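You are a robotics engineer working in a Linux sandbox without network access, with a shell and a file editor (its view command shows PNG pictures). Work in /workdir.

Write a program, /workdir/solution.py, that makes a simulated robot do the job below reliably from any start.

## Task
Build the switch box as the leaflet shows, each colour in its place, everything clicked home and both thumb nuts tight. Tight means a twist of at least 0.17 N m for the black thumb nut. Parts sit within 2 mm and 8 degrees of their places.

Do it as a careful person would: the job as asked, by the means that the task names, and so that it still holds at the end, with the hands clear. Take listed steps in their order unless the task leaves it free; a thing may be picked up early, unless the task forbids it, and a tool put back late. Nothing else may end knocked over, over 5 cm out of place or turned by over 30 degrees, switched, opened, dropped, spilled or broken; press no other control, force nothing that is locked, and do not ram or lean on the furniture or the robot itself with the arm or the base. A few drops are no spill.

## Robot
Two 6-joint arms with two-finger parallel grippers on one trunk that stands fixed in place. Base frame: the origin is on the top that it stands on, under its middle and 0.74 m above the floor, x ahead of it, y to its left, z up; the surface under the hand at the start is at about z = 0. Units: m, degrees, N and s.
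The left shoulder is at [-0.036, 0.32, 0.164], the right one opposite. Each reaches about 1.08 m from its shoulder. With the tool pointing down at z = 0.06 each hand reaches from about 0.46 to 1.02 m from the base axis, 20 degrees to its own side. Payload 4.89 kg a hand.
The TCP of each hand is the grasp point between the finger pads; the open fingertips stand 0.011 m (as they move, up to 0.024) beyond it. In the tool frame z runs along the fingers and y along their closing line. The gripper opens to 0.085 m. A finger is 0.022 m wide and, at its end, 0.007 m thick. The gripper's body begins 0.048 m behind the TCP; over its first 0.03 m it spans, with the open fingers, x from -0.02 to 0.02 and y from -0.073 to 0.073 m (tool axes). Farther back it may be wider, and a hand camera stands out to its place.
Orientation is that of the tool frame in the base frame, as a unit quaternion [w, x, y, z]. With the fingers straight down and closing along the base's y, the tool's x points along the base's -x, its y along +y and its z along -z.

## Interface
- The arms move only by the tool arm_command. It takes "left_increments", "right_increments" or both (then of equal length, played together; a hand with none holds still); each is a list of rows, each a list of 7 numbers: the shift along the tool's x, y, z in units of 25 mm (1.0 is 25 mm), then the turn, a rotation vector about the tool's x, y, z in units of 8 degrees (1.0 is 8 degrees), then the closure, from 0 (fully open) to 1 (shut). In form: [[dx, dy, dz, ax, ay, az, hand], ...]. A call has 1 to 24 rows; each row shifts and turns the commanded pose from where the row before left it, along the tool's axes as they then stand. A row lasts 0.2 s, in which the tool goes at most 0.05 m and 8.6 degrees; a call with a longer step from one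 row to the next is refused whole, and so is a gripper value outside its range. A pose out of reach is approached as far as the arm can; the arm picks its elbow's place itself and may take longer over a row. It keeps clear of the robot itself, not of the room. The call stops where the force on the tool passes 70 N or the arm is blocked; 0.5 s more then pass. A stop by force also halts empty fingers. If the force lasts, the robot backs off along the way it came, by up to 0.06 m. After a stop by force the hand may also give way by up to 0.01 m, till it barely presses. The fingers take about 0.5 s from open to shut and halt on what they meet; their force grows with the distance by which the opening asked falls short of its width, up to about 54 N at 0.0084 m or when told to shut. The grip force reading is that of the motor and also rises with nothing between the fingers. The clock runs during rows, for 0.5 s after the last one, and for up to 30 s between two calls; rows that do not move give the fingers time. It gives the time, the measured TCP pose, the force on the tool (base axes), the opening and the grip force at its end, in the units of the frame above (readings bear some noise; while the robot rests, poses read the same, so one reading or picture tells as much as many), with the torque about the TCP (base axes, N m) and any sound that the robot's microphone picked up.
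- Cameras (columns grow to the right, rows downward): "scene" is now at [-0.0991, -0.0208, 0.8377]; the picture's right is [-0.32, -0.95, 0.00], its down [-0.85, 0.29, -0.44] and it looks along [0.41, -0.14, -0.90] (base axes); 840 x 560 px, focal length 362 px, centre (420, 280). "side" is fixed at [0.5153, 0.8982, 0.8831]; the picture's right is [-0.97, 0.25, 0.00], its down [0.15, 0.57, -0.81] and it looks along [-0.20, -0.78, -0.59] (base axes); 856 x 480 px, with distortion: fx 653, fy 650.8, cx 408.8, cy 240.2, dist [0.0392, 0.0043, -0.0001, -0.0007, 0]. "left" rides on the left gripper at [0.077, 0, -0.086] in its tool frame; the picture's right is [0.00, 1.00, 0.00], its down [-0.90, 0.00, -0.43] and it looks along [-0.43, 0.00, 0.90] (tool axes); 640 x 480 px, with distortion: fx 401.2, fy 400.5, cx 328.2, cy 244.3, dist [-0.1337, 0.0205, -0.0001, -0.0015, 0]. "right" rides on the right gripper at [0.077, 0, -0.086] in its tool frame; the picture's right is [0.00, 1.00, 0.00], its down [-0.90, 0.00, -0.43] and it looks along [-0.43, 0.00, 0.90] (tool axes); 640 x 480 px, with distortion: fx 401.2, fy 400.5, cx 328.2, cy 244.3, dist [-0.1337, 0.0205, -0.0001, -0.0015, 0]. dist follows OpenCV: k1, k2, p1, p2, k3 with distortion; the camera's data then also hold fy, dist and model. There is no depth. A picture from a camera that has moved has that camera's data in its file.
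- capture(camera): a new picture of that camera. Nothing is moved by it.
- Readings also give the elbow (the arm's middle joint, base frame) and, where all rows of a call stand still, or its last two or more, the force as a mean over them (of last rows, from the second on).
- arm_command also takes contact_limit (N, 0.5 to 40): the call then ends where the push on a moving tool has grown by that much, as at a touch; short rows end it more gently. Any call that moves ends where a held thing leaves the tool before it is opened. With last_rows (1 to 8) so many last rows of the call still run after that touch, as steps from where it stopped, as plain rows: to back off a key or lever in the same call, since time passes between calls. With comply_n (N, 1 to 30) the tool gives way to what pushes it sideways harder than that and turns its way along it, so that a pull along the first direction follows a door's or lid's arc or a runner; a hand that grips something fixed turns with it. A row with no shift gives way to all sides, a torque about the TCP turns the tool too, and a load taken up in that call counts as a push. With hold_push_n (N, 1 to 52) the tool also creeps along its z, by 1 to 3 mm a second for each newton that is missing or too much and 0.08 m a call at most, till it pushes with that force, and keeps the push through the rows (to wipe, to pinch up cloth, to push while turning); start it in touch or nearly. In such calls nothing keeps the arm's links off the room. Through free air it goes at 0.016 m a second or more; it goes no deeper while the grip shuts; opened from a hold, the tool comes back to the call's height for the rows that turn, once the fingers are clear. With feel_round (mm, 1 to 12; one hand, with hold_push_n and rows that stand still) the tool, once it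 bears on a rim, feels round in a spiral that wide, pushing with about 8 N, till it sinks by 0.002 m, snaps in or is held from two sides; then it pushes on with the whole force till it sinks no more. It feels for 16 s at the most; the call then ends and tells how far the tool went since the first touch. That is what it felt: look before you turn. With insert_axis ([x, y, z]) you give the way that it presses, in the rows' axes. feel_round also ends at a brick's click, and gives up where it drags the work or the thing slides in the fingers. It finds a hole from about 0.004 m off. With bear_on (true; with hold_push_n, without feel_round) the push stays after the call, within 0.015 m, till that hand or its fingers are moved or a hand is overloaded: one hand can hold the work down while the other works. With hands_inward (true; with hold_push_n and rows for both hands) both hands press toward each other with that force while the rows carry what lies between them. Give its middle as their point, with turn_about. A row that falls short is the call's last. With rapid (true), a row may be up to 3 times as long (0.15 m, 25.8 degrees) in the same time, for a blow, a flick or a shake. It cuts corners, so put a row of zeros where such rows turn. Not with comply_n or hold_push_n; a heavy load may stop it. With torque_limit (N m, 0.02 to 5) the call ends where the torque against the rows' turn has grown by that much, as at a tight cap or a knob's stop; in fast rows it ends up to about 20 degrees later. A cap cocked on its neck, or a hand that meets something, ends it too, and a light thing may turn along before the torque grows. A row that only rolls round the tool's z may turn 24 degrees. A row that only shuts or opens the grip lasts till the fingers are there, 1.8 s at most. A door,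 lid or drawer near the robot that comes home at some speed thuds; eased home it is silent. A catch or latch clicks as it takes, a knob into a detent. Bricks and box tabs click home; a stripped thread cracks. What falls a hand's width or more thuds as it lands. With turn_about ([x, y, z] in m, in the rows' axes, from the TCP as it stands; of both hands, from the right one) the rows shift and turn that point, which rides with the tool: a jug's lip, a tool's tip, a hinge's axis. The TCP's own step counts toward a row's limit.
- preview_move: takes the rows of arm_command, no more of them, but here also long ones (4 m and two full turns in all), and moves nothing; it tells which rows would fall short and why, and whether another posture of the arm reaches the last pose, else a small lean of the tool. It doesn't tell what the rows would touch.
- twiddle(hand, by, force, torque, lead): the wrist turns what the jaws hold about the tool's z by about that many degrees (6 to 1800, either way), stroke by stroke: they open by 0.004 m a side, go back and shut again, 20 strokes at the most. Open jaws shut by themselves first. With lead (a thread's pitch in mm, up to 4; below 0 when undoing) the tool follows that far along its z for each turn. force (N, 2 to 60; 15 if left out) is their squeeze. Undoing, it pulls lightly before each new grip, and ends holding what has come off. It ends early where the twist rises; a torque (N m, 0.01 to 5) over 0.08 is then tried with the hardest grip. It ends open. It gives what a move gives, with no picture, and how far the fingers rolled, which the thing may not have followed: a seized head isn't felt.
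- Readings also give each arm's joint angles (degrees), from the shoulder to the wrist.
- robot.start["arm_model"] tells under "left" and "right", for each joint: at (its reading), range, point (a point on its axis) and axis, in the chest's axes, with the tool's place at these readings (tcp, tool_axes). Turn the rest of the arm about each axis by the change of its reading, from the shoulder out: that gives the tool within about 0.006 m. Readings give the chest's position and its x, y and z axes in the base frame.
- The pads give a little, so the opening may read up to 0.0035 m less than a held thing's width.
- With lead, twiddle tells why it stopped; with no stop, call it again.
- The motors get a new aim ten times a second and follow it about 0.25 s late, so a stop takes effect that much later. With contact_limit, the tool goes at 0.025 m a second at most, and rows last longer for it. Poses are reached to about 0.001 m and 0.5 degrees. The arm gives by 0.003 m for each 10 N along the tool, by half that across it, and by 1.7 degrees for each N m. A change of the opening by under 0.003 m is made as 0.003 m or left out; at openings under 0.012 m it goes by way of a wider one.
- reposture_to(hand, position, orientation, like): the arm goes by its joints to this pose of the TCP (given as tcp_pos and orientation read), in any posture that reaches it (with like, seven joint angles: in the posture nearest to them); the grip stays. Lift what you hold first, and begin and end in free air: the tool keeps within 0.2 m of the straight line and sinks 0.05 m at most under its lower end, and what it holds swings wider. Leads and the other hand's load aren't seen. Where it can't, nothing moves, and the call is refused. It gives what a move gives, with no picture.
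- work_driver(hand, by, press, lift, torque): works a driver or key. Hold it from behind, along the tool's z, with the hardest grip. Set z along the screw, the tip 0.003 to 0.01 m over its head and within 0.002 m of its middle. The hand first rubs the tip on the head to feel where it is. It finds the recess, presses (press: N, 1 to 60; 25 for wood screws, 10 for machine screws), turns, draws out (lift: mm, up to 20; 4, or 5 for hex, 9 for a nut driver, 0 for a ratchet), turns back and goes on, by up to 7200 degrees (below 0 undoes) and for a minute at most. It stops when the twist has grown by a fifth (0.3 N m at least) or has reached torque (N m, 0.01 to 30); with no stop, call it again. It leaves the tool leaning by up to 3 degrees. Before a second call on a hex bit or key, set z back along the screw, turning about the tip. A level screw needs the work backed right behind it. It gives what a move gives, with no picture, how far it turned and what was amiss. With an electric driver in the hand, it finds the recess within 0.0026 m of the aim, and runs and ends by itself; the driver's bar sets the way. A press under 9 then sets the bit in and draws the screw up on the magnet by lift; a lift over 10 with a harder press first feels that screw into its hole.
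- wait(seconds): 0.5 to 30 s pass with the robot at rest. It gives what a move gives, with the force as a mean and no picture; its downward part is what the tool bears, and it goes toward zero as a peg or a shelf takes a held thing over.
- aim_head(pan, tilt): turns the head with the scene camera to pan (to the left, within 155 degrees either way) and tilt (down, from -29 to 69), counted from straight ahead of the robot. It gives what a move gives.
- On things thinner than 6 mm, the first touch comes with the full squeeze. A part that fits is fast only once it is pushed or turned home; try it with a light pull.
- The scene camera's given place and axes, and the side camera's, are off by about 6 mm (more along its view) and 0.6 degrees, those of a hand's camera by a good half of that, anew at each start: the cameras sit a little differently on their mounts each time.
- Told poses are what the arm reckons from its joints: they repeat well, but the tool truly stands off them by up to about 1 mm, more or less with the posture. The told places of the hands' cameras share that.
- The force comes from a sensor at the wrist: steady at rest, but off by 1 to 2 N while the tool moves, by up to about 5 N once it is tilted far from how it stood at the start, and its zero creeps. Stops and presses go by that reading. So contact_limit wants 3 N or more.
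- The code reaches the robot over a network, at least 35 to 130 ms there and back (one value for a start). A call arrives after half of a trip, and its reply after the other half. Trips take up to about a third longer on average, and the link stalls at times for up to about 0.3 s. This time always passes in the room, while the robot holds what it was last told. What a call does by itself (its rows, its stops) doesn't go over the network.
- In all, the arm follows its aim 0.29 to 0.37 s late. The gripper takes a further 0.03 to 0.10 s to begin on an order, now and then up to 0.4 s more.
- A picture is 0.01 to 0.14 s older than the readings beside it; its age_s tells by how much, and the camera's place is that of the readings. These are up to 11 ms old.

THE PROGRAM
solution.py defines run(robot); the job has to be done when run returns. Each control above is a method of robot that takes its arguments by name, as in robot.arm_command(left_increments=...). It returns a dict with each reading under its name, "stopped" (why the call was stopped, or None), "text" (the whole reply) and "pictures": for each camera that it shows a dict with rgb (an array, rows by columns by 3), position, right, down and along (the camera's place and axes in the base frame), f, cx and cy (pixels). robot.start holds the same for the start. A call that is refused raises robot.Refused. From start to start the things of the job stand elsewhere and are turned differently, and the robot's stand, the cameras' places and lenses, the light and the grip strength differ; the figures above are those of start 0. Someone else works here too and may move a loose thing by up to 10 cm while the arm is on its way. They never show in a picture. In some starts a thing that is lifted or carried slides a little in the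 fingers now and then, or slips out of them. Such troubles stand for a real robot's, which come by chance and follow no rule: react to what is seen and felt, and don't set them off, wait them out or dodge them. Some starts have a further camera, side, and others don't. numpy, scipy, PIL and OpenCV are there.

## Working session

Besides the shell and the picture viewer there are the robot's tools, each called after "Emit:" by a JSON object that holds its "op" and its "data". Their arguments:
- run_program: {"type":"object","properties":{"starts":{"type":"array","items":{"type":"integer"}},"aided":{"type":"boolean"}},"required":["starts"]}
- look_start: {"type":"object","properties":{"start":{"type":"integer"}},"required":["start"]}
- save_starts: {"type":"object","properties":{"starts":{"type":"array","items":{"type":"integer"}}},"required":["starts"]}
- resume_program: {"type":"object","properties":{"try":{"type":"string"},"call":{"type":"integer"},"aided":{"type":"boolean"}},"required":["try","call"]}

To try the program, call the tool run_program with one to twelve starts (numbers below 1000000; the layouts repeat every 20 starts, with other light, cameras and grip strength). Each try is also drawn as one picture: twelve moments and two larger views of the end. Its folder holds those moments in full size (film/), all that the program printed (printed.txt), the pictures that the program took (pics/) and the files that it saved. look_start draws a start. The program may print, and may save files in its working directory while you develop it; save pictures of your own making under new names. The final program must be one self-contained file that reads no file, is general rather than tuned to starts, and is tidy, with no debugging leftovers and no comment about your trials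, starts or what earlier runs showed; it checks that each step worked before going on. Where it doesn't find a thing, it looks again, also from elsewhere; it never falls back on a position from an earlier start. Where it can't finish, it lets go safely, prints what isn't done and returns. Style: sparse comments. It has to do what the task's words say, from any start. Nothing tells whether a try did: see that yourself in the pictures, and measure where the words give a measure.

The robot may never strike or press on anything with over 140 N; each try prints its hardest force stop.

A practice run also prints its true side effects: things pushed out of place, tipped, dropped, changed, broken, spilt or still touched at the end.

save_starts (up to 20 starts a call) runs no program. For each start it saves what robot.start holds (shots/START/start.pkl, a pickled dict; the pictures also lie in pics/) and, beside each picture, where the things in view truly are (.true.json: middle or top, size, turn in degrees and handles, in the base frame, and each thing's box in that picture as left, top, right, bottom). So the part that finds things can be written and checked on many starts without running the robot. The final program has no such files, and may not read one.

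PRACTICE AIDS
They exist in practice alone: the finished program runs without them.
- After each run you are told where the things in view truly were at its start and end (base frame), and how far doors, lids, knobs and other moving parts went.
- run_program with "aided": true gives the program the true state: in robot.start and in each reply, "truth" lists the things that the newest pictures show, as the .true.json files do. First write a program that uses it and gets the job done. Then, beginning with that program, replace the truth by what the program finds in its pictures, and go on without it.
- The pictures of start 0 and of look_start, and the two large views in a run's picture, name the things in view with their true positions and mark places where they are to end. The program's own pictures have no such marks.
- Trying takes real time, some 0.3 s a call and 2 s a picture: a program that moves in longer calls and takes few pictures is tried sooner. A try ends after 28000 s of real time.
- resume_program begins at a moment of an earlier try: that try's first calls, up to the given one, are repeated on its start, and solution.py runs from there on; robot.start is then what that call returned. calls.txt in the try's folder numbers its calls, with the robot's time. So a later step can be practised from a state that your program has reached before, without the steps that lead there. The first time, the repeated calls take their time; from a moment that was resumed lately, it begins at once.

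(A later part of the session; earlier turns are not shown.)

```bash
cd /workdir; cat src/i_job.py
```

```text
# ---------------------------------------------------------------- the job

# Offsets for trying an opening: along the box, across it, and a turn as the shift at the thing's end (mm).
PECKS = 0.45 * np.array([(0, 0, 0), (0, 0, 0), (1, 0, 0), (-1, 0, 0), (0, 1, 0), (0, -1, 0), (0, 0, 1.6), (0, 0, -1.6), (1, 1, 0), (-1, -1, 0),
                         (1, -1, 0), (-1, 1, 0), (2.1, 0, 0), (-2.1, 0, 0), (0, 2.1, 0), (0, -2.1, 0)])
# For pressing each kind home: the opening of the fingers and the height of the face that they bear on (mm).
PRESSES = {'fuse': (0, 12.2), 'relay': (0, 24.7), 'meter': (21, 3.5), 'rocker': (16.4, 2), 'lamp': (0, 11.5)}
TIGHT = 0.17
HELD = (2.5, 0.5, 2.5, 2.5, 6, 2)


class Assembler(Planner):
    """The steps of the leaflet."""

    def holder(self, thing):
        return next((hand for hand in self.hands if hand.load is thing), None)

    def in_opening(self, thing):
        off = (thing.T - self.home(thing))[:3, 3] / MM
        return thing is not self.cover and norm(off[:2]) < 3 and off[2] < FITS[thing.kind].entry + 1 and thing.T[2, 2] > 0.95

    def gauge(self, hand, views, parents=None, slack=0.4, spread=HELD):
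        """Measure how the load sits in the hand; the parents give the tool's pose for each view."""
        thing = hand.load
        parents = parents or [hand.pose] * len(views)
        sights = [(view, thing.shape, parent, view.screens + self.clutter()) for view, parent in zip(views, parents)]
        results = [fit(sights, thing.grip, np.multiply(spread, k), wide, np.array(slack)) for k, wide in ((0.4, 0), (1, 14), (2, 30))]
        merit, grip = max(((share * resemblance(sights, T) ** 0.5 * bias, T) for (T, share), bias in zip(results, (1, 0.97, 0.85))), key=lambda f: f[0])
        if merit > 0.15:
            thing.grip = squared(thing, grip, Y)
        return merit

    def sight(self, hand, thing, then=()):
        """Find a thing again in a close picture, which is returned; else search for it."""
        view = self.look(hand, thing.centre + thing.shape.radius * RING, 0.2 + 0.8 * thing.shape.radius, opening=0.085, then=then)
        if not (view and (self.locate(thing, [view], 0.03) or self.locate(thing, [view], 0.13))):
            return self.search(thing)
        if thing.kind == 'meter' and reads_upright([view], thing.T) < 0:
            thing.T = thing.T @ frame(turn(Z, 180))
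        return view

    def pick_up(self, thing):
        """Look closely, look again from just above, and lift the thing, unless it stands in its opening."""
        if thing.T is None:
            self.search(thing)
        view = None
        for _ in range(12):
            if self.in_opening(thing):
                return None
            pick = self.any_pick(thing)
            way = (pick.hand, thing.T @ inv(pick.grip)) if pick else next(self.drags(thing), None)
            if way is None and view is None:
                view = self.sight(self.hands[int(thing.centre[1] < 0)], thing)
                continue
            if way is None:
                raise Trouble('no way to grip it')
            hand, T = way[:2]
            if view is None or view.hand is not hand:
                view = self.sight(hand, thing, [backed(T, 0.045), T])
                continue
            if pick is None:
                self.drag(thing, *way)
            else:
                self.travel(hand, backed(T, 0.045), pick.opening, [T], 1)
                if self.confirm(thing, view, hand.picture()) and (pick := self.adjusted(thing, pick)):
                    return self.grasp(thing, pick)
            view = None
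        raise Trouble('it could not be sighted')

    def drag(self, thing, hand, T, shift):
        self.travel(hand, backed(T, 0.045), 0.0, [T, moved(T, shift)], 1)
        hand.settle(moved(T, 0.008 * Z), step=0.005, contact_limit=5)
        hand.line(moved(T, -0.008 * Z), 0.001, contact_limit=3)
        hand.rise(-0.0015)
        hand.line(moved(hand.aim, shift), 0.004)
        hand.rise(0.005)
        hand.line(backed(hand.aim, 0.04))
        thing.misses.append(thing.T)
        thing.T = moved(thing.T, shift)

    def confirm(self, thing, first, last):
        """Check that a thing has stayed where it was, and fit it to both pictures."""
        clutter = self.clutter(thing, self.tray)
        if thing is not self.cover:
            self.discount(last)
        merit, T = refine([last], thing.shape, thing.T, FIXED if thing is self.cover else LEVEL, clutter)
        if merit < 0.2 or norm(apply(T, thing.shape.middle) - thing.centre) > 0.004:
            return False
        steady = refine([first, last], thing.shape, thing.T, (1.5, 1.5, 1, 1, 1, 3), clutter, 0.5)
        loose = refine([first, last], thing.shape, thing.T, LOOSE, clutter, 0.5)
        lowest = apply(thing.T, thing.shape.points)[:, 2].min()
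        thing.T = loose[1] if loose[0] > 1.1 * steady[0] else steady[1]
        if thing.kind == 'meter' and reads_upright([first, last], thing.T) < 0:
            thing.T = thing.T @ frame(turn(Z, 180))
            return False
        low, ray = apply(thing.T, thing.shape.points)[:, 2].min(), last.eye - thing.centre
        thing.T = moved(thing.T, max(-low, 0) * ray / ray[2])
        return abs(low - lowest) < 0.006

    def adjusted(self, thing, pick):
        """The same pick after a small change of the thing's pose, drawn back as far as the floor asks."""
        if thing.round:
            thing.T = squared(thing, thing.T, (pick.hand.pose @ pick.grip)[:3, 1])
        solid = self.obstacles(thing) + TABLE
        for back in (0, 0.0003, 0.0006, 0.001, 0.0015):
            T = backed(thing.T @ inv(pick.grip), back)
            if (gripper(pick.width) + gripper(pick.opening)).room(T, solid)[0] > 0.0001:
                return pick._replace(grip=inv(T) @ thing.T)
        return None

    def grasp(self, thing, pick):
        """Grip and lift; the fingers feel for the floor beside a fuse that lies flat."""
        hand, T = pick.hand, thing.T @ inv(pick.grip)
        hand.settle(backed(T, 0.03))
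        hand.line(backed(T, 0.006), 0.005, contact_limit=5)
        if thing.kind == 'fuse' and abs(thing.T[2, 0]) > 0.9:
            hand.settle(backed(T, 0.003), step=0.002, contact_limit=4)
            hand.settle(moved(T, -0.0045 * Z), step=0.001, contact_limit=3)
            lower = gripper(hand.width).at(hand.pose).corners()[..., 2].min() - apply(thing.T, thing.shape.points)[:, 2].min()
            thing.T = moved(thing.T, np.clip(lower, -0.002, 0.002) * Z)
        else:
            hand.settle(T, step=0.002, contact_limit=4)
        off = (hand.pose - T)[:3, 3]
        if max(norm(off[:2]), off[2]) < 0.003 and abs(hand.grip(0) - pick.width + 0.001) < 0.003:
            hand.take(thing, thing.T)
            thing.grip = centred(thing, thing.grip)
            self.lift(hand)
            return hand
        hand.grip(pick.opening)
        hand.line(backed(hand.aim, 0.05))
        thing.misses.append(thing.T)
        raise Trouble('the grip missed')

    def lift(self, hand):
        """Raise the load; one that sticks in the foam is drawn out with a straight, growing pull."""
        hand.zero = hand.force
        if hand.rise(0.012, 0.004, contact_limit=8):
            for _ in range(5):
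                hand.push(np.r_[-0.8 * (hand.force - hand.zero)[:2], -12])
                if hand.force[2] - hand.zero[2] > -4:
                    break
        hand.rise(0.04)

    def hand_over(self, giver, thing):
        """Pass the thing to the other hand in the grip that it is set in with; tells whether that can be done."""
        taker, width = giver.other, FITS[thing.kind].width * MM
        found = self.meeting(giver, thing, thing.grip, giver.width, 0.0)
        if not found:
            return False
        T, final = found
        self.travel(giver, T)
        self.travel(taker, backed(T @ thing.grip @ inv(final), 0.05), width + 0.012, rest=1, together=True)
        self.gauge(giver, [giver.picture(), taker.picture()], slack=[0.5, 2.5])
        seen = giver.pose @ thing.grip
        T = seen @ inv(final)
        if thing.round:
            T = squared(thing, seen, (taker.pose @ final)[:3, 1]) @ inv(final)
        back = np.clip(0.001 - room_between(thing, thing.grip[None], giver.width, inv(T) @ seen)[0], 0, 1)
        if back > 0.0025 or angle(T[:3, :3], taker.pose[:3, :3]) > 25:
            return False
        T = backed(T, back)
        taker.settle(backed(T, 0.02))
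        taker.settle(T, step=0.003, contact_limit=4)
        if norm(taker.pose[:3, 3] - T[:3, 3]) > 0.0025 or abs(taker.grip(0) - width + 0.001) > 0.003:
            taker.grip(width + 0.012)
            taker.line(backed(taker.aim, 0.05))
            raise Trouble('the other hand missed it')
        taker.take(thing, seen)
        thing.grip = centred(thing, thing.grip)
        giver.grip(giver.width + 0.012)
        taker.line(backed(taker.aim, 0.06), 0.02)
        return True

    def put_down(self, hand):
        thing = hand.load
        places = list(itertools.islice(self.resting_places(hand, thing), 8))
        if not places:
            raise Trouble('no room to put it down')
        T = next((T for T in places if self.handy_at(thing, T @ thing.grip)), places[0])
        self.travel(hand, moved(T, 0.045 * Z), then=[T])
        hand.line(moved(T, 0.01 * Z))
        hand.line(moved(T, -0.001 * Z), 0.002, contact_limit=3)
        self.let_go(hand, 0.012, 0.05)

    def let_go(self, hand, wider, back):
        hand.leave()
        hand.grip(min(hand.width + wider, 0.085))
        hand.line(backed(hand.aim, back))

    def fetch(self, thing):
        """Get the thing into a hand that can set it in; returns that hand, or None if it stands in its opening."""
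        for _ in range(6):
            hand = self.holder(thing) or self.pick_up(thing)
            if hand is None:
                return None
            self.gauge(hand, [hand.picture()])
            if self.suits(hand, thing):
                return hand
            if abs(hand.width - hand.span) > 0.0035 or not self.hand_over(hand, thing):
                self.put_down(hand)
        raise Trouble('no grip for setting it in')

    def seat_or_trouble(self, hand, thing):
        T = self.seat_pose(hand, thing, thing.grip) if self.suits(hand, thing) else None
        if T is None:
            raise Trouble('it sits badly in the hand')
        return T

    def side_view(self, hand, thing, T, eye):
        """The other hand's picture of the held thing over its seat, across the line of sight from the eye."""
        points = np.r_[apply(hand.pose @ thing.grip, thing.shape.boxes.corners().reshape(-1, 3)), self.home(thing)[:3, 3] + 0.01 * RING]
        ways = unit(unit(self.random.normal(size=(2500, 3)) * [1, 1, 0]) + self.random.uniform(0.3, 1.2, (2500, 1)) * Z)
        costs = 2 * abs(slant(ways, unit(eye - points.mean(0))) - 85) + 120 * ways[:, 2]
        for distance in np.array([0.19, 0.24, 0.3]) + 0.7 * thing.shape.radius:
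            if view := self.look(hand.other, points, distance, ways, costs, 0.085, beside=[hand.aim, T, moved(T, 0.06 * Z)]):
                return view
        return None

    def first_view(self, hand, thing, T):
        """A picture of the held thing and the box; the cover blocks its own hand's sight."""
        return (thing is self.cover and self.side_view(hand, thing, T, hand.eye)) or hand.picture()

    def sight_in(self, hand, thing, T):
        """Measure the held thing against the box from two sides; returns the tool pose that brings it home."""
        first = self.first_view(hand, thing, T) if thing is self.cover else None
        second = self.side_view(hand, thing, T, first.eye if first else hand.eye)
        views = [view for view in (first or hand.picture(), second) if view]
        bases = [self.register(view) for view in views]
        if bases[0][1] < 0.4:
            self.track(views[0])
            raise Trouble('the box is not clear to see')
        views, bases = zip(*[(view, base) for view, (base, share) in zip(views, bases) if share > 0.4])
        self.set_base(bases[0])
        spread = HELD if views[0].hand is hand else (3, 3, 3, 1, 2, 1)
        self.gauge(hand, views, [base @ inv(bases[0]) @ hand.pose for base in bases], 0.2, spread)
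        return self.seat_or_trouble(hand, thing)

    def left_to_go(self, hand, T):
        return (hand.pose[2, 3] - T[2, 3]) / MM

    def enter(self, hand, thing, T):
        """Lower the thing past the rim of its opening, trying close by if it stands on it; tells whether it went in."""
        rim, home = FITS[thing.kind].entry, self.home(thing)
        for dx, dy, spin in PECKS * MM:
            hand.settle(home @ flat(dx, dy, np.degrees(spin / thing.shape.radius), (rim + 1.5) * MM) @ inv(home) @ T)
            hand.zero = hand.force
            hand.rise(-5.5 * MM, 0.001, contact_limit=3.5)
            if self.left_to_go(hand, T) < rim - 2.2 or thing.kind in ('fuse', 'relay') and self.yields(hand):
                return True
            self.ease(hand)
            hand.rise(0.003)
        return False

    def yields(self, hand):
        """Whether the held thing sinks under a moderate push, as it does into spring contacts but not on a rim."""
        hand.push(6 * Z)
        height = hand.pose[2, 3]
        hand.push(10 * Z)
        return height - hand.pose[2, 3] > 0.0005

    def bear_down(self, hand, most, lowest, sways=0):
        """Push straight down until something snaps or the tool is that low, swaying once the push is hard; returns the last push and height."""
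        sides = list(4 * RING[np.arange(sways) * 5 % 12])
        for _ in range(18 + sways):
            force, way = hand.force - hand.zero, hand.pose[2, 3] - lowest
            if self.snapped or way < 0.0002 or force[2] > most - 2 and not sides:
                break
            if force[2] < 4:
                hand.rise(-min(0.004, way + 0.0002), 0.002)
            elif force[2] > 42 and sides:
                hand.push(np.r_[0.8 * (sides.pop() - force)[:2], min(3, most - force[2])])
            else:
                hand.push(np.r_[-0.7 * force[:2], min(10, most - force[2])])
        reached = hand.force[2] - hand.zero[2], hand.pose[2, 3]
        self.ease(hand)
        return reached

    def ease(self, hand):
        hand.line(hand.pose)

    def insert(self, hand, thing):
        """Bring the held thing into its opening, push it as far as the fingers can go with it, and let go."""
        way, self.snapped = FITS[thing.kind], False
        T = self.seat_or_trouble(hand, thing)
        high = moved(T, (STUD * MM + 0.012 - apply(self.home(thing), thing.shape.points)[:, 2].min()) * Z)
        self.travel(hand, high, then=[T], rest=1)
        self.track(view := self.first_view(hand, thing, T))
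        self.gauge(hand, [view if view.hand is hand else hand.picture()])
        T = self.seat_or_trouble(hand, thing)
        if angle(T[:3, :3], hand.pose[:3, :3]) > 10 or norm((T - high)[:2, 3]) > 0.003:
            self.travel(hand, moved(T, (high - T)[2, 3] * Z), then=[T])
        for _ in range(2):
            hand.line(moved(T, (way.entry + (21 if thing is self.cover else 9)) * MM * Z), 0.005, 1, contact_limit=6)
            T = self.sight_in(hand, thing, T)
            for up in (7, 4):
                hand.settle(moved(T, (way.entry + up) * MM * Z), step=0.01, contact_limit=5)
            if self.enter(hand, thing, T):
                break
        else:
            hand.rise(0.05)
            raise Trouble('it does not go in')
        if thing.kind == 'nut':
            hand.rise((way.stop - 1 - self.left_to_go(hand, T)) * MM, 0.002, contact_limit=6)
        elif thing is not self.cover:
            self.bear_down(hand, 32, T[2, 3] + (way.stop or -1.5) * MM)
        elif self.bear_down(hand, 18, T[2, 3] - 0.003)[1] > T[2, 3] + 0.0025:
            hand.rise(0.09)
            raise Trouble('it does not go down')
        hand.leave()
        hand.grip(hand.width + (0.0045 if thing.kind == 'fuse' else 0.008))

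    def come_over(self, thing):
        """Bring an empty hand above a thing that stands in its opening; returns that hand."""
        for hand, grip in itertools.product(self.hands[::-1 if self.setbacks % 2 else 1], final_grips(thing)):
            if (T := self.seat_pose(hand, thing, grip)) is not None:
                self.travel(hand, moved(T, 0.045 * Z), FITS[thing.kind].width * MM + 0.01, [T], 1)
                self.track(hand.picture())
                thing.T = moved(self.home(thing), FITS[thing.kind].entry * MM * Z)
                return hand
        raise Trouble('out of reach')

    def press(self, hand, thing):
        """Press a thing that stands in its opening with the fingertips; tells whether it is home."""
        opening, top = PRESSES[thing.kind]
        home, room = self.home(thing), self.obstacles(thing)
        above = max(thing.T[2, 3] - home[2, 3], 0.002) + 0.004
        poses = [frame(turn(Z, roll) @ axes(hand.pose[:3, 1], -Z), home[:3, 3] + (top * MM + tip(opening * MM)) * Z) for roll in (0, 90, -90)]
        T = next((T for T in poses[1:] if thing.kind == 'fuse' and self.reachable(hand, T, gripper(0), room)), poses[0])
        hand.rise(T[2, 3] + above - hand.pose[2, 3], 0.01, contact_limit=6 if hand.pose[2, 3] > T[2, 3] + above else 40)
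        hand.grip(opening * MM)
        if T is not poses[0]:
            self.make_room(hand, hand.linkage.inverse(np.array(between(hand.aim, T)), 0), hand.body())
            hand.line(moved(T, (above + 0.002) * Z), rest=1)
        hand.settle(moved(T, above * Z))
        hand.zero = hand.force
        force, height = self.bear_down(hand, 60, T[2, 3] - 0.003, 8)
        left = (height - T[2, 3]) / MM
        thing.entered = self.snapped or force > 20 and left < FITS[thing.kind].entry - 1
        return self.snapped or thing.entered and self.setbacks > 1 and left < 0.8

    def over_stud(self, hand, nut):
        """Set the open fingers round the nut, upright and in line with its stud."""
        T, share = self.register(hand.picture())
        if share > 0.4:
            self.set_base(T)
        height = 0.0065 + tip(FITS['nut'].width * MM)
        hand.settle(frame(axes(hand.pose[:3, 1], -Z), self.home(nut)[:3, 3] + height * Z), step=0.01, contact_limit=6)

    def twiddle(self, hand, nut, by):
        """Turn the nut stroke by stroke; tells whether it met resistance."""
        stopped = self.call('twiddle', hand=hand.name, by=by, force=15, lead=np.copysign(0.8, by), torque=0.08)
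        hand.aim, hand.opening = hand.pose, hand.width
        nut.turned += (by > 0) * self.last['fingers rolled']
        if hand.width < 0.02:
            nut.entered = False
            raise Trouble('it is not on its stud')
        return stopped

    def tighten(self, hand, nut):
        """One stroke in small steps, with the full grip and a push that keeps the box still; returns the twist reached."""
        self.over_stud(hand, nut)
        start, hand.zero, zero = hand.aim, hand.force, hand.read('moment')[2]
        hand.grip(0)
        twists, reached = [0.0] * 4, 0.0
        for step in range(16):
            if step % 2 == 0:
                hand.push(np.clip(0.9 * (10 * Z - hand.force + hand.zero), -3, 9))
            hand.line(hand.aim @ frame(turn(Z, 3)))
            twists.append(hand.read('moment')[2] - zero)
            reached = max(reached, np.mean(twists[-4:]))
            if reached > 1.9 * TIGHT:
                break
        self.ease(hand)
        hand.grip(hand.width + 0.01)
        hand.line(start)
        return reached

    def screw_down(self, hand, nut):
        """Run the nut down its stud and tighten it; one that stops within four turns is backed off and started again."""
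        self.make_room(hand, hand.linkage.inverse(hand.pose @ np.array([frame(turn(Z, a)) for a in range(-90, 120, 30)])), hand.body())
        for _ in range(7):
            self.over_stud(hand, nut)
            if not self.twiddle(hand, nut, 900):
                continue
            if nut.turned < 1440:
                self.twiddle(hand, nut, -360)
            elif self.tighten(hand, nut) > 1.5 * TIGHT:
                return True
        nut.entered = self.setbacks % 2 == 0
        return False

    def set_in(self, thing):
        if thing.placed:
            return
        if not thing.entered and (hand := self.fetch(thing)):
            self.insert(hand, thing)
        else:
            hand = self.come_over(thing)
        thing.entered = True
        home = self.screw_down(hand, thing) if thing.kind == 'nut' else thing is self.cover or self.snapped or self.press(hand, thing)
        if home:
            thing.placed, thing.T, self.snapped = True, self.home(thing), False
        hand.settle(moved(hand.pose, 0.055 * Z), rest=1)
        if not home:
            raise Trouble('it is not home')

    def recover(self, thing):
        """Get clear after a setback and make sure where things are."""
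        for hand in self.hands:
            self.draw_back(hand)
        if hand := self.holder(thing):
            if self.setbacks % 2 == 0:
                self.put_down(hand)
        elif self.setbacks % 4 == 0:
            self.take_stock(thorough=True)
        elif thing.T is not None and not thing.entered:
            drop = apply(thing.T, thing.shape.points)[:, 2].min() - floor([t for t in self.stands() if t is not thing], thing.centre)
            thing.T = moved(thing.T, -max(drop, 0) * Z * (not self.in_opening(thing)))
            self.search(thing)

    def persist(self, name, step, recover):
        """Try a step until it works; tells whether it did."""
        for self.setbacks in range(10):
            try:
                if self.setbacks:
                    recover()
                step()
                return True
            except Trouble as trouble:
                print(f'{name}: {trouble}')
        return False

    def begin(self):
        for hand in self.hands:
            x, _, z = hand.aim[:3, 3]
            hand.rise(max(0.33 - z, 0))
            hand.line(moved(hand.aim, min(0.52 - x, 0) * X))
        self.take_stock()

    def finish(self):
        for hand in self.hands:
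            if hand.load:
                self.put_down(hand)
        self.park()

    def build(self):
        steps = [*self.parts[:5], self.cover, *self.parts[5:]]
        if self.chassis.T is not None or self.persist('survey', self.begin, self.park):
            for thing in steps:
                if not self.persist(thing.name, lambda: self.set_in(thing), lambda: self.recover(thing)):
                    break
        self.persist('clearing away', self.finish, self.park)
        left = [thing.name for thing in steps if not thing.placed]
        print('Not done: ' + ', '.join(left) if left else 'The switch box is built.')


def run(robot):
    Assembler(robot).build()
```

```bash
cd /workdir; cat src/f_hand.py; cat dev/trace.py
```

```text
# ---------------------------------------------------------------- moving

# How the arm gives under load: each joint in rad per N m, the tool in m per N.
JOINT_GIVE, ALONG_GIVE, ACROSS_GIVE = np.repeat([0.00025, 0.002], 3), 0.0003, 0.00015


class Hand:
    """One arm: its commanded pose, its grip and its camera."""

    def __init__(self, cell, name):
        start = cell.robot.start
        self.cell, self.name = cell, name
        self.linkage = Linkage(start['arm_model'][name], np.array(start['chest position']))
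        self.aim = self.pose
        self.opening = min(self.width, 0.085)
        self.load, self.span, self.zero = None, 0.0, np.zeros(3)
        self.mount, self.mat = MOUNT, None

    def read(self, what):
        return np.array(self.cell.last[f'{self.name}_{what}'], float)

    @property
    def pose(self):
        return frame(Rotation.from_quat(np.roll(self.read('orientation'), -1)).as_matrix(), self.read('tcp_pos'))

    @property
    def width(self):
        return float(self.read('grip_width'))

    @property
    def force(self):
        return self.read('wrist_force')

    @property
    def joints(self):
        return self.read('joint angles')[[0, 1, 3, 4, 5, 6]]

    @property
    def eye(self):
        return (self.pose @ self.mount)[:3, 3]

    @property
    def other(self):
        return next(hand for hand in self.cell.hands if hand is not self)

    def body(self):
        own = gripper(self.width)
        return own + self.load.shape.boxes.at(self.load.grip) if self.load else own

    def take(self, thing, T):
        """Count the thing at T as held by this hand."""
        self.other.load = None if self.other.load is thing else self.other.load
        self.load, self.span, thing.grip = thing, self.width, inv(self.pose) @ T

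    def leave(self):
        """Count the load as standing where it is now."""
        if self.load:
            self.load.T, self.load.grip, self.load = self.pose @ self.load.grip, None, None

    def follow(self, poses, **options):
        """Play one row for each pose; returns why it was stopped, if it was."""
        closure = float(np.clip(1 - self.opening / 0.085, 0, 1))
        for first in range(0, len(poses), 24):
            chain = [self.aim, *poses[first:first + 24]]
            rows = [increment(a, b) + [closure] for a, b in zip(chain, chain[1:])]
            stopped = self.cell.call('arm_command', **{self.name + '_increments': rows}, **options)
            self.aim = self.pose if stopped else chain[-1]
            for hand in self.cell.hands:
                if hand.load and hand.width < 0.0015:
                    hand.leave()
                    raise Trouble('it slipped out of the fingers')
            if stopped:
                return stopped
        return None

    def line(self, T, step=0.04, rest=0, **options):
        return self.follow(between(self.aim, T, step) + [T] * rest, **options)

    def rise(self, by, step=0.04, **options):
        return self.line(moved(self.aim, by * Z), step, **options)

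    def rest(self, rows=2, **options):
        return self.follow([self.aim] * rows, **options)

    def settle(self, T, **options):
        """Go to T, counting from where the hand is measured to be."""
        self.aim = self.pose
        return self.line(T, **options)

    def push(self, change):
        """Shift the aim so that the force on the tool changes by so much while it is held in place."""
        q, z = self.joints, self.pose[:3, 2]
        T = self.linkage.forward(q)
        levers = (self.linkage.forward(q + 0.01 * np.eye(6)) - T)[:, :3, 3] / np.radians(0.01)
        bent = self.linkage.forward(q - np.degrees(JOINT_GIVE * (levers @ change))) @ inv(T)
        return self.line(moved(bent @ self.aim, -ACROSS_GIVE * change - (ALONG_GIVE - ACROSS_GIVE) * (change @ z) * z), 0.002)

    def grip(self, opening):
        self.opening = opening
        self.rest(1)
        return self.width

    def screens(self, q, width):
        """The parts of the robot that may block this hand's camera."""
        out = gripper(width).grown(0.001).at(self.linkage.forward(q)) + gripper(self.other.width).at(self.other.pose) + MAST[3:]
        for hand, posture, links in ((self, q, 6), (self.other, self.other.joints, 9)):
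            places, radii, link = hand.linkage.balls(posture)
            out += Boxes(places, np.tile(np.eye(3), (len(radii), 1, 1)), np.outer(radii, [0.85] * 3))[link < links]
        return out

    def picture(self):
        self.cell.call('capture', camera=self.name)
        view = View(self.cell.last['pictures'][self.name], self.pose @ self.mount)
        view.hand, view.tool, view.width = self, self.pose, self.width
        own = gripper(self.width).grown(0.001).at(self.pose)
        view.screens = own + self.screens(self.joints, self.width)[len(own):]
        view.mat = view.mat if self.mat is None else self.mat
        return view

    def calibrate(self, views):
        """Find how the camera sits on its mount from the fingertips in its pictures."""
        sights = []
        for view in views:
            h, t = view.width / 2 / MM, tip(view.width) / MM
            knuckles = Boxes.spans([[-13, 8, k * (h + 0.6), k * (h + 20), t - 50, t - 36] for k in (-1, 1)])
            view.T = MOUNT
            sights.append((view, pads(view.width), np.eye(4), gripper(view.width)[4:].grown(-0.002) + knuckles))
        best = 0.0
        for shift in 0.0015 * np.r_[[0 * X], np.eye(3), -np.eye(3)]:
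            T, share = fit(sights, frame(p=shift), (2.5, 2.5, 3.5, 0.35, 0.35, 0.35), 28, reaches=(3, 2.5, 2, 1.5, 1, 1, 1))
            if share > best:
                best, self.mount = share, inv(T) @ MOUNT
            if best > 0.75:
                break
        self.mat = mat_colour(views)
        for view in views:
            view.T, view.mat = view.tool @ self.mount, self.mat
        return best


def increment(Ta, Tb):
    step = inv(Ta) @ Tb
    return [float(v) for v in (*step[:3, 3] / 0.025, *np.degrees(logm(step[:3, :3])) / 8)]


def between(Ta, Tb, step=0.04):
    spin = logm(Ta[:3, :3].T @ Tb[:3, :3])
    shift = Tb[:3, 3] - Ta[:3, 3]
    n = max(1, int(np.ceil(max(norm(shift) / step, np.degrees(norm(spin)) / 8) - 1e-6)))
    return [frame(Ta[:3, :3] @ expm(spin * k / n), Ta[:3, 3] + shift * k / n) for k in range(1, n + 1)]


def strung(corners, step):
    return np.concatenate([np.linspace(a, b, int(abs(b - a).max() / step) + 2) for a, b in zip(corners, corners[1:])])


def effort(q, start):
    return norm((q - start) * [1.5, 1.5, 1, 0.7, 0.7, 0.4])


PARKED = np.array([[swing, lean, bend, lean + bend, 90, 0] for swing in (-70, -105, -45, -20, 5, 30, 55, 85)
                   for lean, bend in ((-38, 96), (-30, 108), (-12, 104), (-12, 70))], float)


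class Cell:
    """Both arms and what stands round them."""

    def __init__(self, robot):
        self.robot, self.last = robot, robot.start
        self.hands = [Hand(self, 'left'), Hand(self, 'right')]
        self.furniture = Boxes.spans([[400, 700, -900, 900, 0, 145], [480, 700, -400, 900, 0, 270], [660, 900, -1500, 1500, 0, 1500]])
        self.things = []
        self.random = np.random.default_rng(1)
        self.snapped, self.setbacks = False, 0

    def call(self, name, **arguments):
        try:
            reply = getattr(self.robot, name)(**arguments)
        except self.robot.Refused as refusal:
            raise Trouble(f'{name} was refused: {refusal}') from None
        self.last = {**self.last, **reply}
        self.snapped |= any(word in line for line in reply['text'].splitlines() if line.startswith('heard') for word in ('snap', 'click'))
        return reply.get('stopped')

    def clutter(self, *skip):
        """The boxes of all things that are not in a hand."""
        return sum((t.shape.boxes.at(t.T) for t in self.things if t.T is not None and t.grip is None and t not in skip), Boxes())

    def obstacles(self, *skip):
        return self.furniture + self.clutter(*skip)

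    def arm_gap(self, hand, q, body, room):
        """Spare room of the links and of the hand against the robot's own parts, for each posture."""
        places, radii, link = hand.linkage.balls(q)
        T = hand.linkage.forward(q)
        tall = room[room.c[:, 2] + room.reach()[:, 2] > 0.04] + BLANKET + MAST
        gap = (tall.distance(places[:, link > 2]) - radii[link > 2]).min(1) - 0.012
        gap = np.minimum(gap, body.room(T, MAST) - 0.008)
        for near, far in ((link < 4, link > 5), (link == 5, link == 8)):
            apart = norm(places[:, near, None] - places[:, None, far]) - radii[near, None] - radii[far]
            gap = np.minimum(gap, apart.min((1, 2)) - 0.008)
        local = (places[:, link < 6] - T[:, None, :3, 3]) @ T[:, :3, :3]
        return np.minimum(gap, (body.distance(local) - radii[link < 6]).min(1) - 0.01)

    def mutual_gap(self, hand, q, body, still, still_body, hands=True):
        """Spare room against the other arm in the posture still."""
        places, radii, _ = hand.linkage.balls(q)
        theirs = hand.other.linkage.balls(still)[0]
        their_boxes = still_body.at(hand.other.linkage.forward(still))
        T = hand.linkage.forward(q)
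        local = (theirs - T[:, None, :3, 3]) @ T[:, :3, :3]
        gap = (norm(places[:, :, None] - theirs) - radii[:, None] - radii).min((1, 2)) - 0.025
        gap = np.minimum(gap, (their_boxes.distance(places) - radii).min(1) - 0.015)
        gap = np.minimum(gap, (body.distance(local) - radii).min(1) - 0.015)
        return np.minimum(gap, body.room(T, their_boxes) - 0.012) if hands else gap

    def free(self, hand, q, body, room, still=None):
        """Spare room for travelling through these postures."""
        gap = np.minimum(body.room(hand.linkage.forward(q), room + BLANKET) - 0.012, self.arm_gap(hand, q, body, room))
        return gap if still is None else np.minimum(gap, self.mutual_gap(hand, q, body, still, hand.other.body()))

    def route(self, hand, goal, body, tries=60):
        """Postures that lead to the goal without coming nearer to anything than the ends are."""
        start, room, still = hand.joints, self.obstacles(), hand.other.joints
        ends = np.minimum(self.free(hand, np.array([start, goal]), body, room, still), 0) - 0.001

        def passable(corners):
            for step in (12, 2):
                q = strung(corners, step)
                fade = [np.clip(1.5 - abs(q - end).max(1) / 10, 0, 1) for end in (start, goal)]
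                if (self.free(hand, q, body, room, still) < np.minimum(ends[0] * fade[0], ends[1] * fade[1])).any():
                    return False
            return True

        def raised(q, up, back=0.0):
            return hand.linkage.inverse(moved(backed(hand.linkage.forward(q), back), up * Z))

        def options():
            yield from ([], [raised((start + goal) / 2, 0.05)], [raised(start, 0, 0.05), raised(goal, 0, 0.05)],
                        [raised((start + goal) / 2, 0.15)], [raised(start, 0.08, 0.04), raised(goal, 0.08, 0.04)])
            for k in range(tries):
                spots = np.array([(start + goal) / 2] if k % 2 else [start, goal])
                spots += self.random.normal(size=spots.shape) * [1, 1, 1, 1, 0.5, 1.5] * (10 + k / 3) - [0, 10, 0, 0, 0, 0]
                yield list(raised(spots, 0))

        return next(([*vias, goal] for vias in options() if np.isfinite(vias).all() and passable([start, *vias, goal])), None)

    def drive(self, hand, corners, rest=0):
        """Follow a path of postures with rows of the longest allowed length; tells whether the hand got there."""
        path = hand.linkage.forward(strung([hand.joints, *corners], 0.25))
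        rows, last = [], hand.aim
        for before, now in zip(path, path[1:]):
            if norm(now[:3, 3] - last[:3, 3]) > 0.047 or angle(now[:3, :3], last[:3, :3]) > 8.3:
                rows.append(before)
                last = before
        hand.follow(rows + [path[-1]] * (1 + rest))
        if norm(hand.pose[:3, 3] - hand.aim[:3, 3]) > 0.002 or angle(hand.pose[:3, :3], hand.aim[:3, :3]) > 1:
            hand.rest()
            hand.aim = hand.pose
        return norm(hand.pose[:3, 3] - path[-1, :3, 3]) < 0.005 and angle(hand.pose[:3, :3], path[-1, :3, :3]) < 2

    def step_aside(self, hand, postures, body, needs=(0.05, 0.01, -0.012)):
        """Move this arm out of the way of the other one's postures."""
        start = hand.joints
        spots = sorted(PARKED + [0, 0, 0, 0, 0, np.clip(start[5], -150, 150)], key=lambda q: effort(q, start))
        gaps = [self.mutual_gap(hand.other, postures, body, q, hand.body(), False).min() for q in spots]
        for need in needs:
            for q in [q for q, gap in zip(spots, gaps) if gap > need][:3]:
                if corners := self.route(hand, q, hand.body(), 20):
                    return self.drive(hand, corners)
        return False

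    def make_room(self, hand, postures, body):
        other = hand.other
        if self.mutual_gap(hand, postures, body, other.joints, other.body()).min() < 0.005:
            self.step_aside(other, postures, body)

    def travel(self, hand, T, opening=None, then=(), rest=0, together=False):
        """Go to T by a clear way; unless they work together, the other arm makes room, also for the poses that come then."""
        postures = hand.linkage.inverse(np.array([T, *then]))
        if not np.isfinite(postures).all():
            raise Trouble('out of reach')
        body = hand.body() if opening is None else hand.body() + gripper(opening)
        if not together:
            self.make_room(hand, postures, body)
        for attempt in range(3):
            if corners := self.route(hand, postures[0], body, 60 if attempt or together else 4):
                hand.opening = hand.opening if opening is None else opening
                if self.drive(hand, corners, rest):
                    return
            elif not together:
                self.step_aside(hand.other, np.r_[strung([hand.joints, postures[0]], 8), postures], body, (0.05 + 0.07 * attempt, 0.01, -0.012))
        raise Trouble('no clear way')

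    def draw_back(self, hand):
        """Leave close quarters along the fingers or straight up."""
        body, room, still = hand.body(), self.obstacles(), hand.other.joints
        if self.free(hand, hand.joints[None], body, room, still)[0] < 0:
            ways = np.array([backed(hand.pose, 0.05), moved(hand.pose, 0.05 * Z)])
            ways = ways[np.isfinite(hand.linkage.inverse(ways)[:, 0]) & (ways[:, 2, 3] > hand.pose[2, 3] - 0.02)]
            if len(ways):
                hand.line(ways[0], 0.01, contact_limit=12)

    def park(self):
        for hand in self.hands:
            self.draw_back(hand)
        for hand in self.hands:
            self.step_aside(hand, hand.other.joints[None], hand.other.body())


import pickle,time,copy,os,traceback
np.set_printoptions(suppress=True,precision=2,linewidth=200)
MOVES=open('moves.pkl','wb'); LOG=open('log.txt','w')
S=dict(calls=0,depth=0,truth={},n=0,bench=None)
def say(*a): print('%6.1f #%d '%(S['bench'].last['clock'],S['calls'])+' '*S['depth']+' '.join(str(x) for x in a),flush=True,file=LOG)
def six(T): return np.r_[T[:3,3]*1000,np.degrees(logm(T[:3,:3]))].round(2)
def short(v):
    if isinstance(v,(Hand,Thing)): return v.name
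    if isinstance(v,Pick): return 'pick %s w%.1f o%.1f tilt%.0f p%s'%(v.hand.name,v.width*1e3,v.opening*1e3,slant((S['thing'].T@inv(v.grip))[:3,2],-Z),(v.grip[:3,3]*1e3).round(1))
    if isinstance(v,(bool,np.bool_,type(None))): return str(v)
    if isinstance(v,(float,np.floating)): return '%.3f'%v
    if isinstance(v,tuple): return '('+','.join(short(x) for x in v)+')'
    if isinstance(v,np.ndarray) and v.shape==(4,4): return str((v[:3,3]*1e3).round(1))
    return type(v).__name__
def wrap(cls,name,quiet=False):
    f=getattr(cls,name)
    def g(self,*a,**k):
        t=time.process_time(); S['depth']+=1
        try: r=f(self,*a,**k)
        except Trouble as e:
            S['depth']-=1; say(name,*[x.name for x in a if isinstance(x,(Hand,Thing))],'TROUBLE',e); raise
        S['depth']-=1
        if not quiet or not r: say(name,*[x.name for x in a if isinstance(x,(Hand,Thing))],'->',short(r),'cpu %.1f'%(time.process_time()-t))
        return r
    setattr(cls,name,g)
def overlay(items,tag,scale=3,box=55):
    ims=[]
    for view,pairs in items:
        c=view.project(apply(pairs[0][1],pairs[0][0].middle)); r=max(box,int(pairs[0][0].radius*420/norm(view.eye-pairs[0][1][:3,3]))); sc=scale*box/r
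        M=np.array([[sc,0,-(c[0]-r)*sc],[0,sc,-(c[1]-r)*sc]]); im=cv2.warpAffine(view.rgb,M,(2*box*scale,2*box*scale),flags=cv2.INTER_CUBIC)
        im=np.clip(im*(120/view.mat[1]),0,255).astype(np.uint8)
        for (shape,T,screens),col in zip(pairs,((255,0,255),(255,255,0))):
            p,_,w=outline(view,shape,T,screens)
            for q in (view.project(apply(T,p))-(c-r))*sc*16: cv2.circle(im,(int(q[0]),int(q[1])),11,col,-1,cv2.LINE_AA,4)
        ims.append(im)
    im=np.hstack(ims); cv2.putText(im,'%d %s'%(S['calls'],tag),(2,13),0,.5,(255,255,255),1); os.makedirs('ov',exist_ok=True)
    cv2.imwrite('ov/%04d_%s.jpg'%(S['calls'],tag.replace(' ','_')),im[...,::-1],[1,92])
_call=Cell.call
def call(self,name,**k):
    S['calls']+=1; r=_call(self,name,**k)
    if name=='capture': S['shot']=S.get('shot',0)+1
    if name=='arm_command':
        h=self.hands['right_increments' in k]; pickle.dump((S['calls'],h.name,k,r,h.pose,h.joints,h.force,h.width),MOVES); MOVES.flush()
    for t in self.last.get('truth') or []: S['truth'][t['name']+(str(np.round(t['centre'][:2],1)) if 'nut' in t['name'] else '')]=t
    extra=[l[:110] for l in self.last['text'].split('\n') if l.startswith(('heard','fingers rolled')) or 'fell short' in l or 'fall short' in l]
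    if r and 'changed by as much' not in r or extra: say('  !',(r or '')[:130],*extra)
    return r
Cell.call=call
_gauge=Assembler.gauge
def gauge(self,hand,views,parents=None,*a,**k):
    th=hand.load; before=th.grip.copy(); m=_gauge(self,hand,views,parents,*a,**k); P=parents or [hand.pose]*len(views)
    d=np.r_[(apply(th.grip,th.shape.middle)-apply(before,th.shape.middle))*1000,np.degrees(logm(th.grip[:3,:3]@before[:3,:3].T))].round(2)
    say('gauge',hand.name,len(views),'merit %.2f'%m,'change',d,'w %.1f'%(hand.width*1e3))
    overlay([(v,[(th.shape,p@th.grip,v.screens+self.clutter())]+([(self.base.shape,p@inv(hand.pose)@self.base.T,v.screens+hand.body().at(p))] if parents else [])) for v,p in zip(views,P)],'gauge '+th.name)
    return m
Assembler.gauge=gauge
_confirm=Assembler.confirm
def confirm(self,thing,first,last):
    before=thing.centre; r=_confirm(self,thing,first,last)
    say('confirm',r,'merit %.2f %.2f'%tuple(refine([v],thing.shape,thing.T,(1,1,1,1,1,1))[0] for v in(first,last)),'change',((thing.centre-before)*1e3).round(1),'at',(thing.centre*1e3).round(1),'low %.1f'%(apply(thing.T,thing.shape.points)[:,2].min()*1e3),'up',thing.T[2,:3].round(2))
    overlay([(v,[(thing.shape,thing.T,None)]) for v in(first,last)],'confirm '+thing.name); return r
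Assembler.confirm=confirm
_spot=Bench.spot_parts
def spot_parts(self,parts,*a,**k):
    r=_spot(self,parts,*a,**k); say('spot',*['%s %.2f'%(p.name[:1]+p.kind,r[p][0] if p in r else 0) for p in parts]); return r
Bench.spot_parts=spot_parts
_reg=Bench.register
def register(self,view,*a):
    T,s=_reg(self,view,*a); say('register %.2f'%s,six(inv(self.base.T)@T)); return T,s
Bench.register=register
_left=Assembler.left_to_go
def left_to_go(self,hand,T):
    r=_left(self,hand,T); say('left %.2f'%r,'side',((hand.pose-T)[:2,3]@self.chassis.T[:2,:2]*1e3).round(2),'F',hand.force); return r
Assembler.left_to_go=left_to_go
_bear=Assembler.bear_down
def bear_down(self,hand,most,lowest,*a):
    log=[]; f=hand.follow
    def follow(*a,**k):
        n=self.snapped; r=f(*a,**k); log.append('%.1f:%.0f(%.0f,%.0f)%s'%((hand.pose[2,3]-lowest)*1e3,*(hand.force-hand.zero)[[2,0,1]],'*'*int(self.snapped>n))); return r
    hand.follow=follow
    try: return _bear(self,hand,most,lowest,*a)
    finally: del hand.follow; say('bear',*log)
Assembler.bear_down=bear_down
for n in 'yields any_pick drag pick_up hand_over put_down search take_stock enter press screw_down tighten twiddle recover come_over'.split(): wrap(Assembler,n)
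for n in 'look meeting locate suits step_aside adjusted drive'.split(): wrap(Assembler,n,True)
wrap(Hand,'calibrate')
_set_in=Assembler.set_in
def set_in(self,thing):
    S['thing']=thing
    mat=copy.copy(self.mat); mat.spectrum=mat.edges=mat.colour=None
    pickle.dump(dict(things=[{k:v for k,v in t.__dict__.items() if k not in('shape','stances','seen')} for t in self.things],furniture=self.furniture.__dict__,mat=mat.__dict__,
        hands=[dict(mount=h.mount,mat=h.mat,aim=h.aim,opening=h.opening,span=h.span,load=h.load and h.load.name) for h in self.hands]),open('state%d.pkl'%S['calls'],'wb'))
    say('=====',thing.name,None if thing.T is None else (thing.centre*1e3).round(0))
    if thing.name==globals().get('UNTIL'): raise SystemExit
    if thing.placed: return
    try: _set_in(self,thing)
    except Trouble as e: say('SETBACK',thing.name,e); raise
    if S['truth']:
        self.call('capture',camera='scene'); ch=[t for t in S['truth'].values() if 'chassis' in t['name']][0]; C=flat(*ch['centre'][:2],ch['yaw'])
        for t in self.last['truth']:
            if all(w in t['name'] for w in thing.name.replace('first','').replace('second','').split()): say('TRUE',(apply(inv(C),t['centre'])-apply(thing.seat,thing.shape.middle)).round(4)*1e3,t['yaw']-ch['yaw'],t['tilt'])
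Assembler.set_in=set_in
def run(robot):
    b=S['bench']=Assembler(robot)
    try:
        if globals().get('RESUME'):
            st=pickle.load(open('/workdir/runs/%s/state%d.pkl'%RESUME,'rb')); S['calls']=RESUME[1]
            for t,d in zip(b.things,st['things']): t.__dict__.update(d)
            b.furniture=Boxes(**st['furniture']); b.mat=Chart.__new__(Chart); b.mat.__dict__.update(st['mat'])
            for h,d in zip(b.hands,st['hands']): h.__dict__.update(d); h.load=next((t for t in b.things if t.name==d['load']),None)
            b.build()
        else: b.build()
    except SystemExit: pass
    except Exception: print(traceback.format_exc()); say(traceback.format_exc())
    say('END cpu %.0f'%time.process_time())
_tighten=Assembler.tighten
def tighten(self,hand,nut):
    log=[]; f=hand.follow; z=hand.read('moment')[2]
    def follow(*a,**k):
        r=f(*a,**k); log.append('%.2f'%(hand.read('moment')[2]-z)); return r
    hand.follow=follow
    try: return _tighten(self,hand,nut)
    finally: del hand.follow; say('twists',*log)
Assembler.tighten=tighten
_lift=Assembler.lift
def lift(self,hand):
    log=[]; f=hand.follow
    def follow(*a,**k):
        try: return f(*a,**k)
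        finally: log.append('%.1f:%.0f(%.0f,%.0f)'%(hand.pose[2,3]*1e3,*(hand.force-hand.zero)[[2,0,1]]))
    hand.follow=follow; log.append('%.1f'%(hand.pose[2,3]*1e3))
    try: return _lift(self,hand)
    finally: del hand.follow; say('lift',*log)
Assembler.lift=lift
_picture=Hand.picture
def picture(self):
    v=_picture(self); b=self.cell
    pickle.dump(dict(call=S['calls'],hand=self.name,png=cv2.imencode('.png',v.rgb)[1],view={k:(x.__dict__ if k=='screens' else x) for k,x in v.__dict__.items() if k not in('rgb','hand')},
        things=[(t.T,t.grip,t.placed) for t in b.things],hands=[(h.pose,h.width,h.joints,h.mount,h.load and h.load.name) for h in b.hands]),SHOTS); SHOTS.flush()
    return v
SHOTS=open('shots.pkl','wb'); Hand.picture=picture
```

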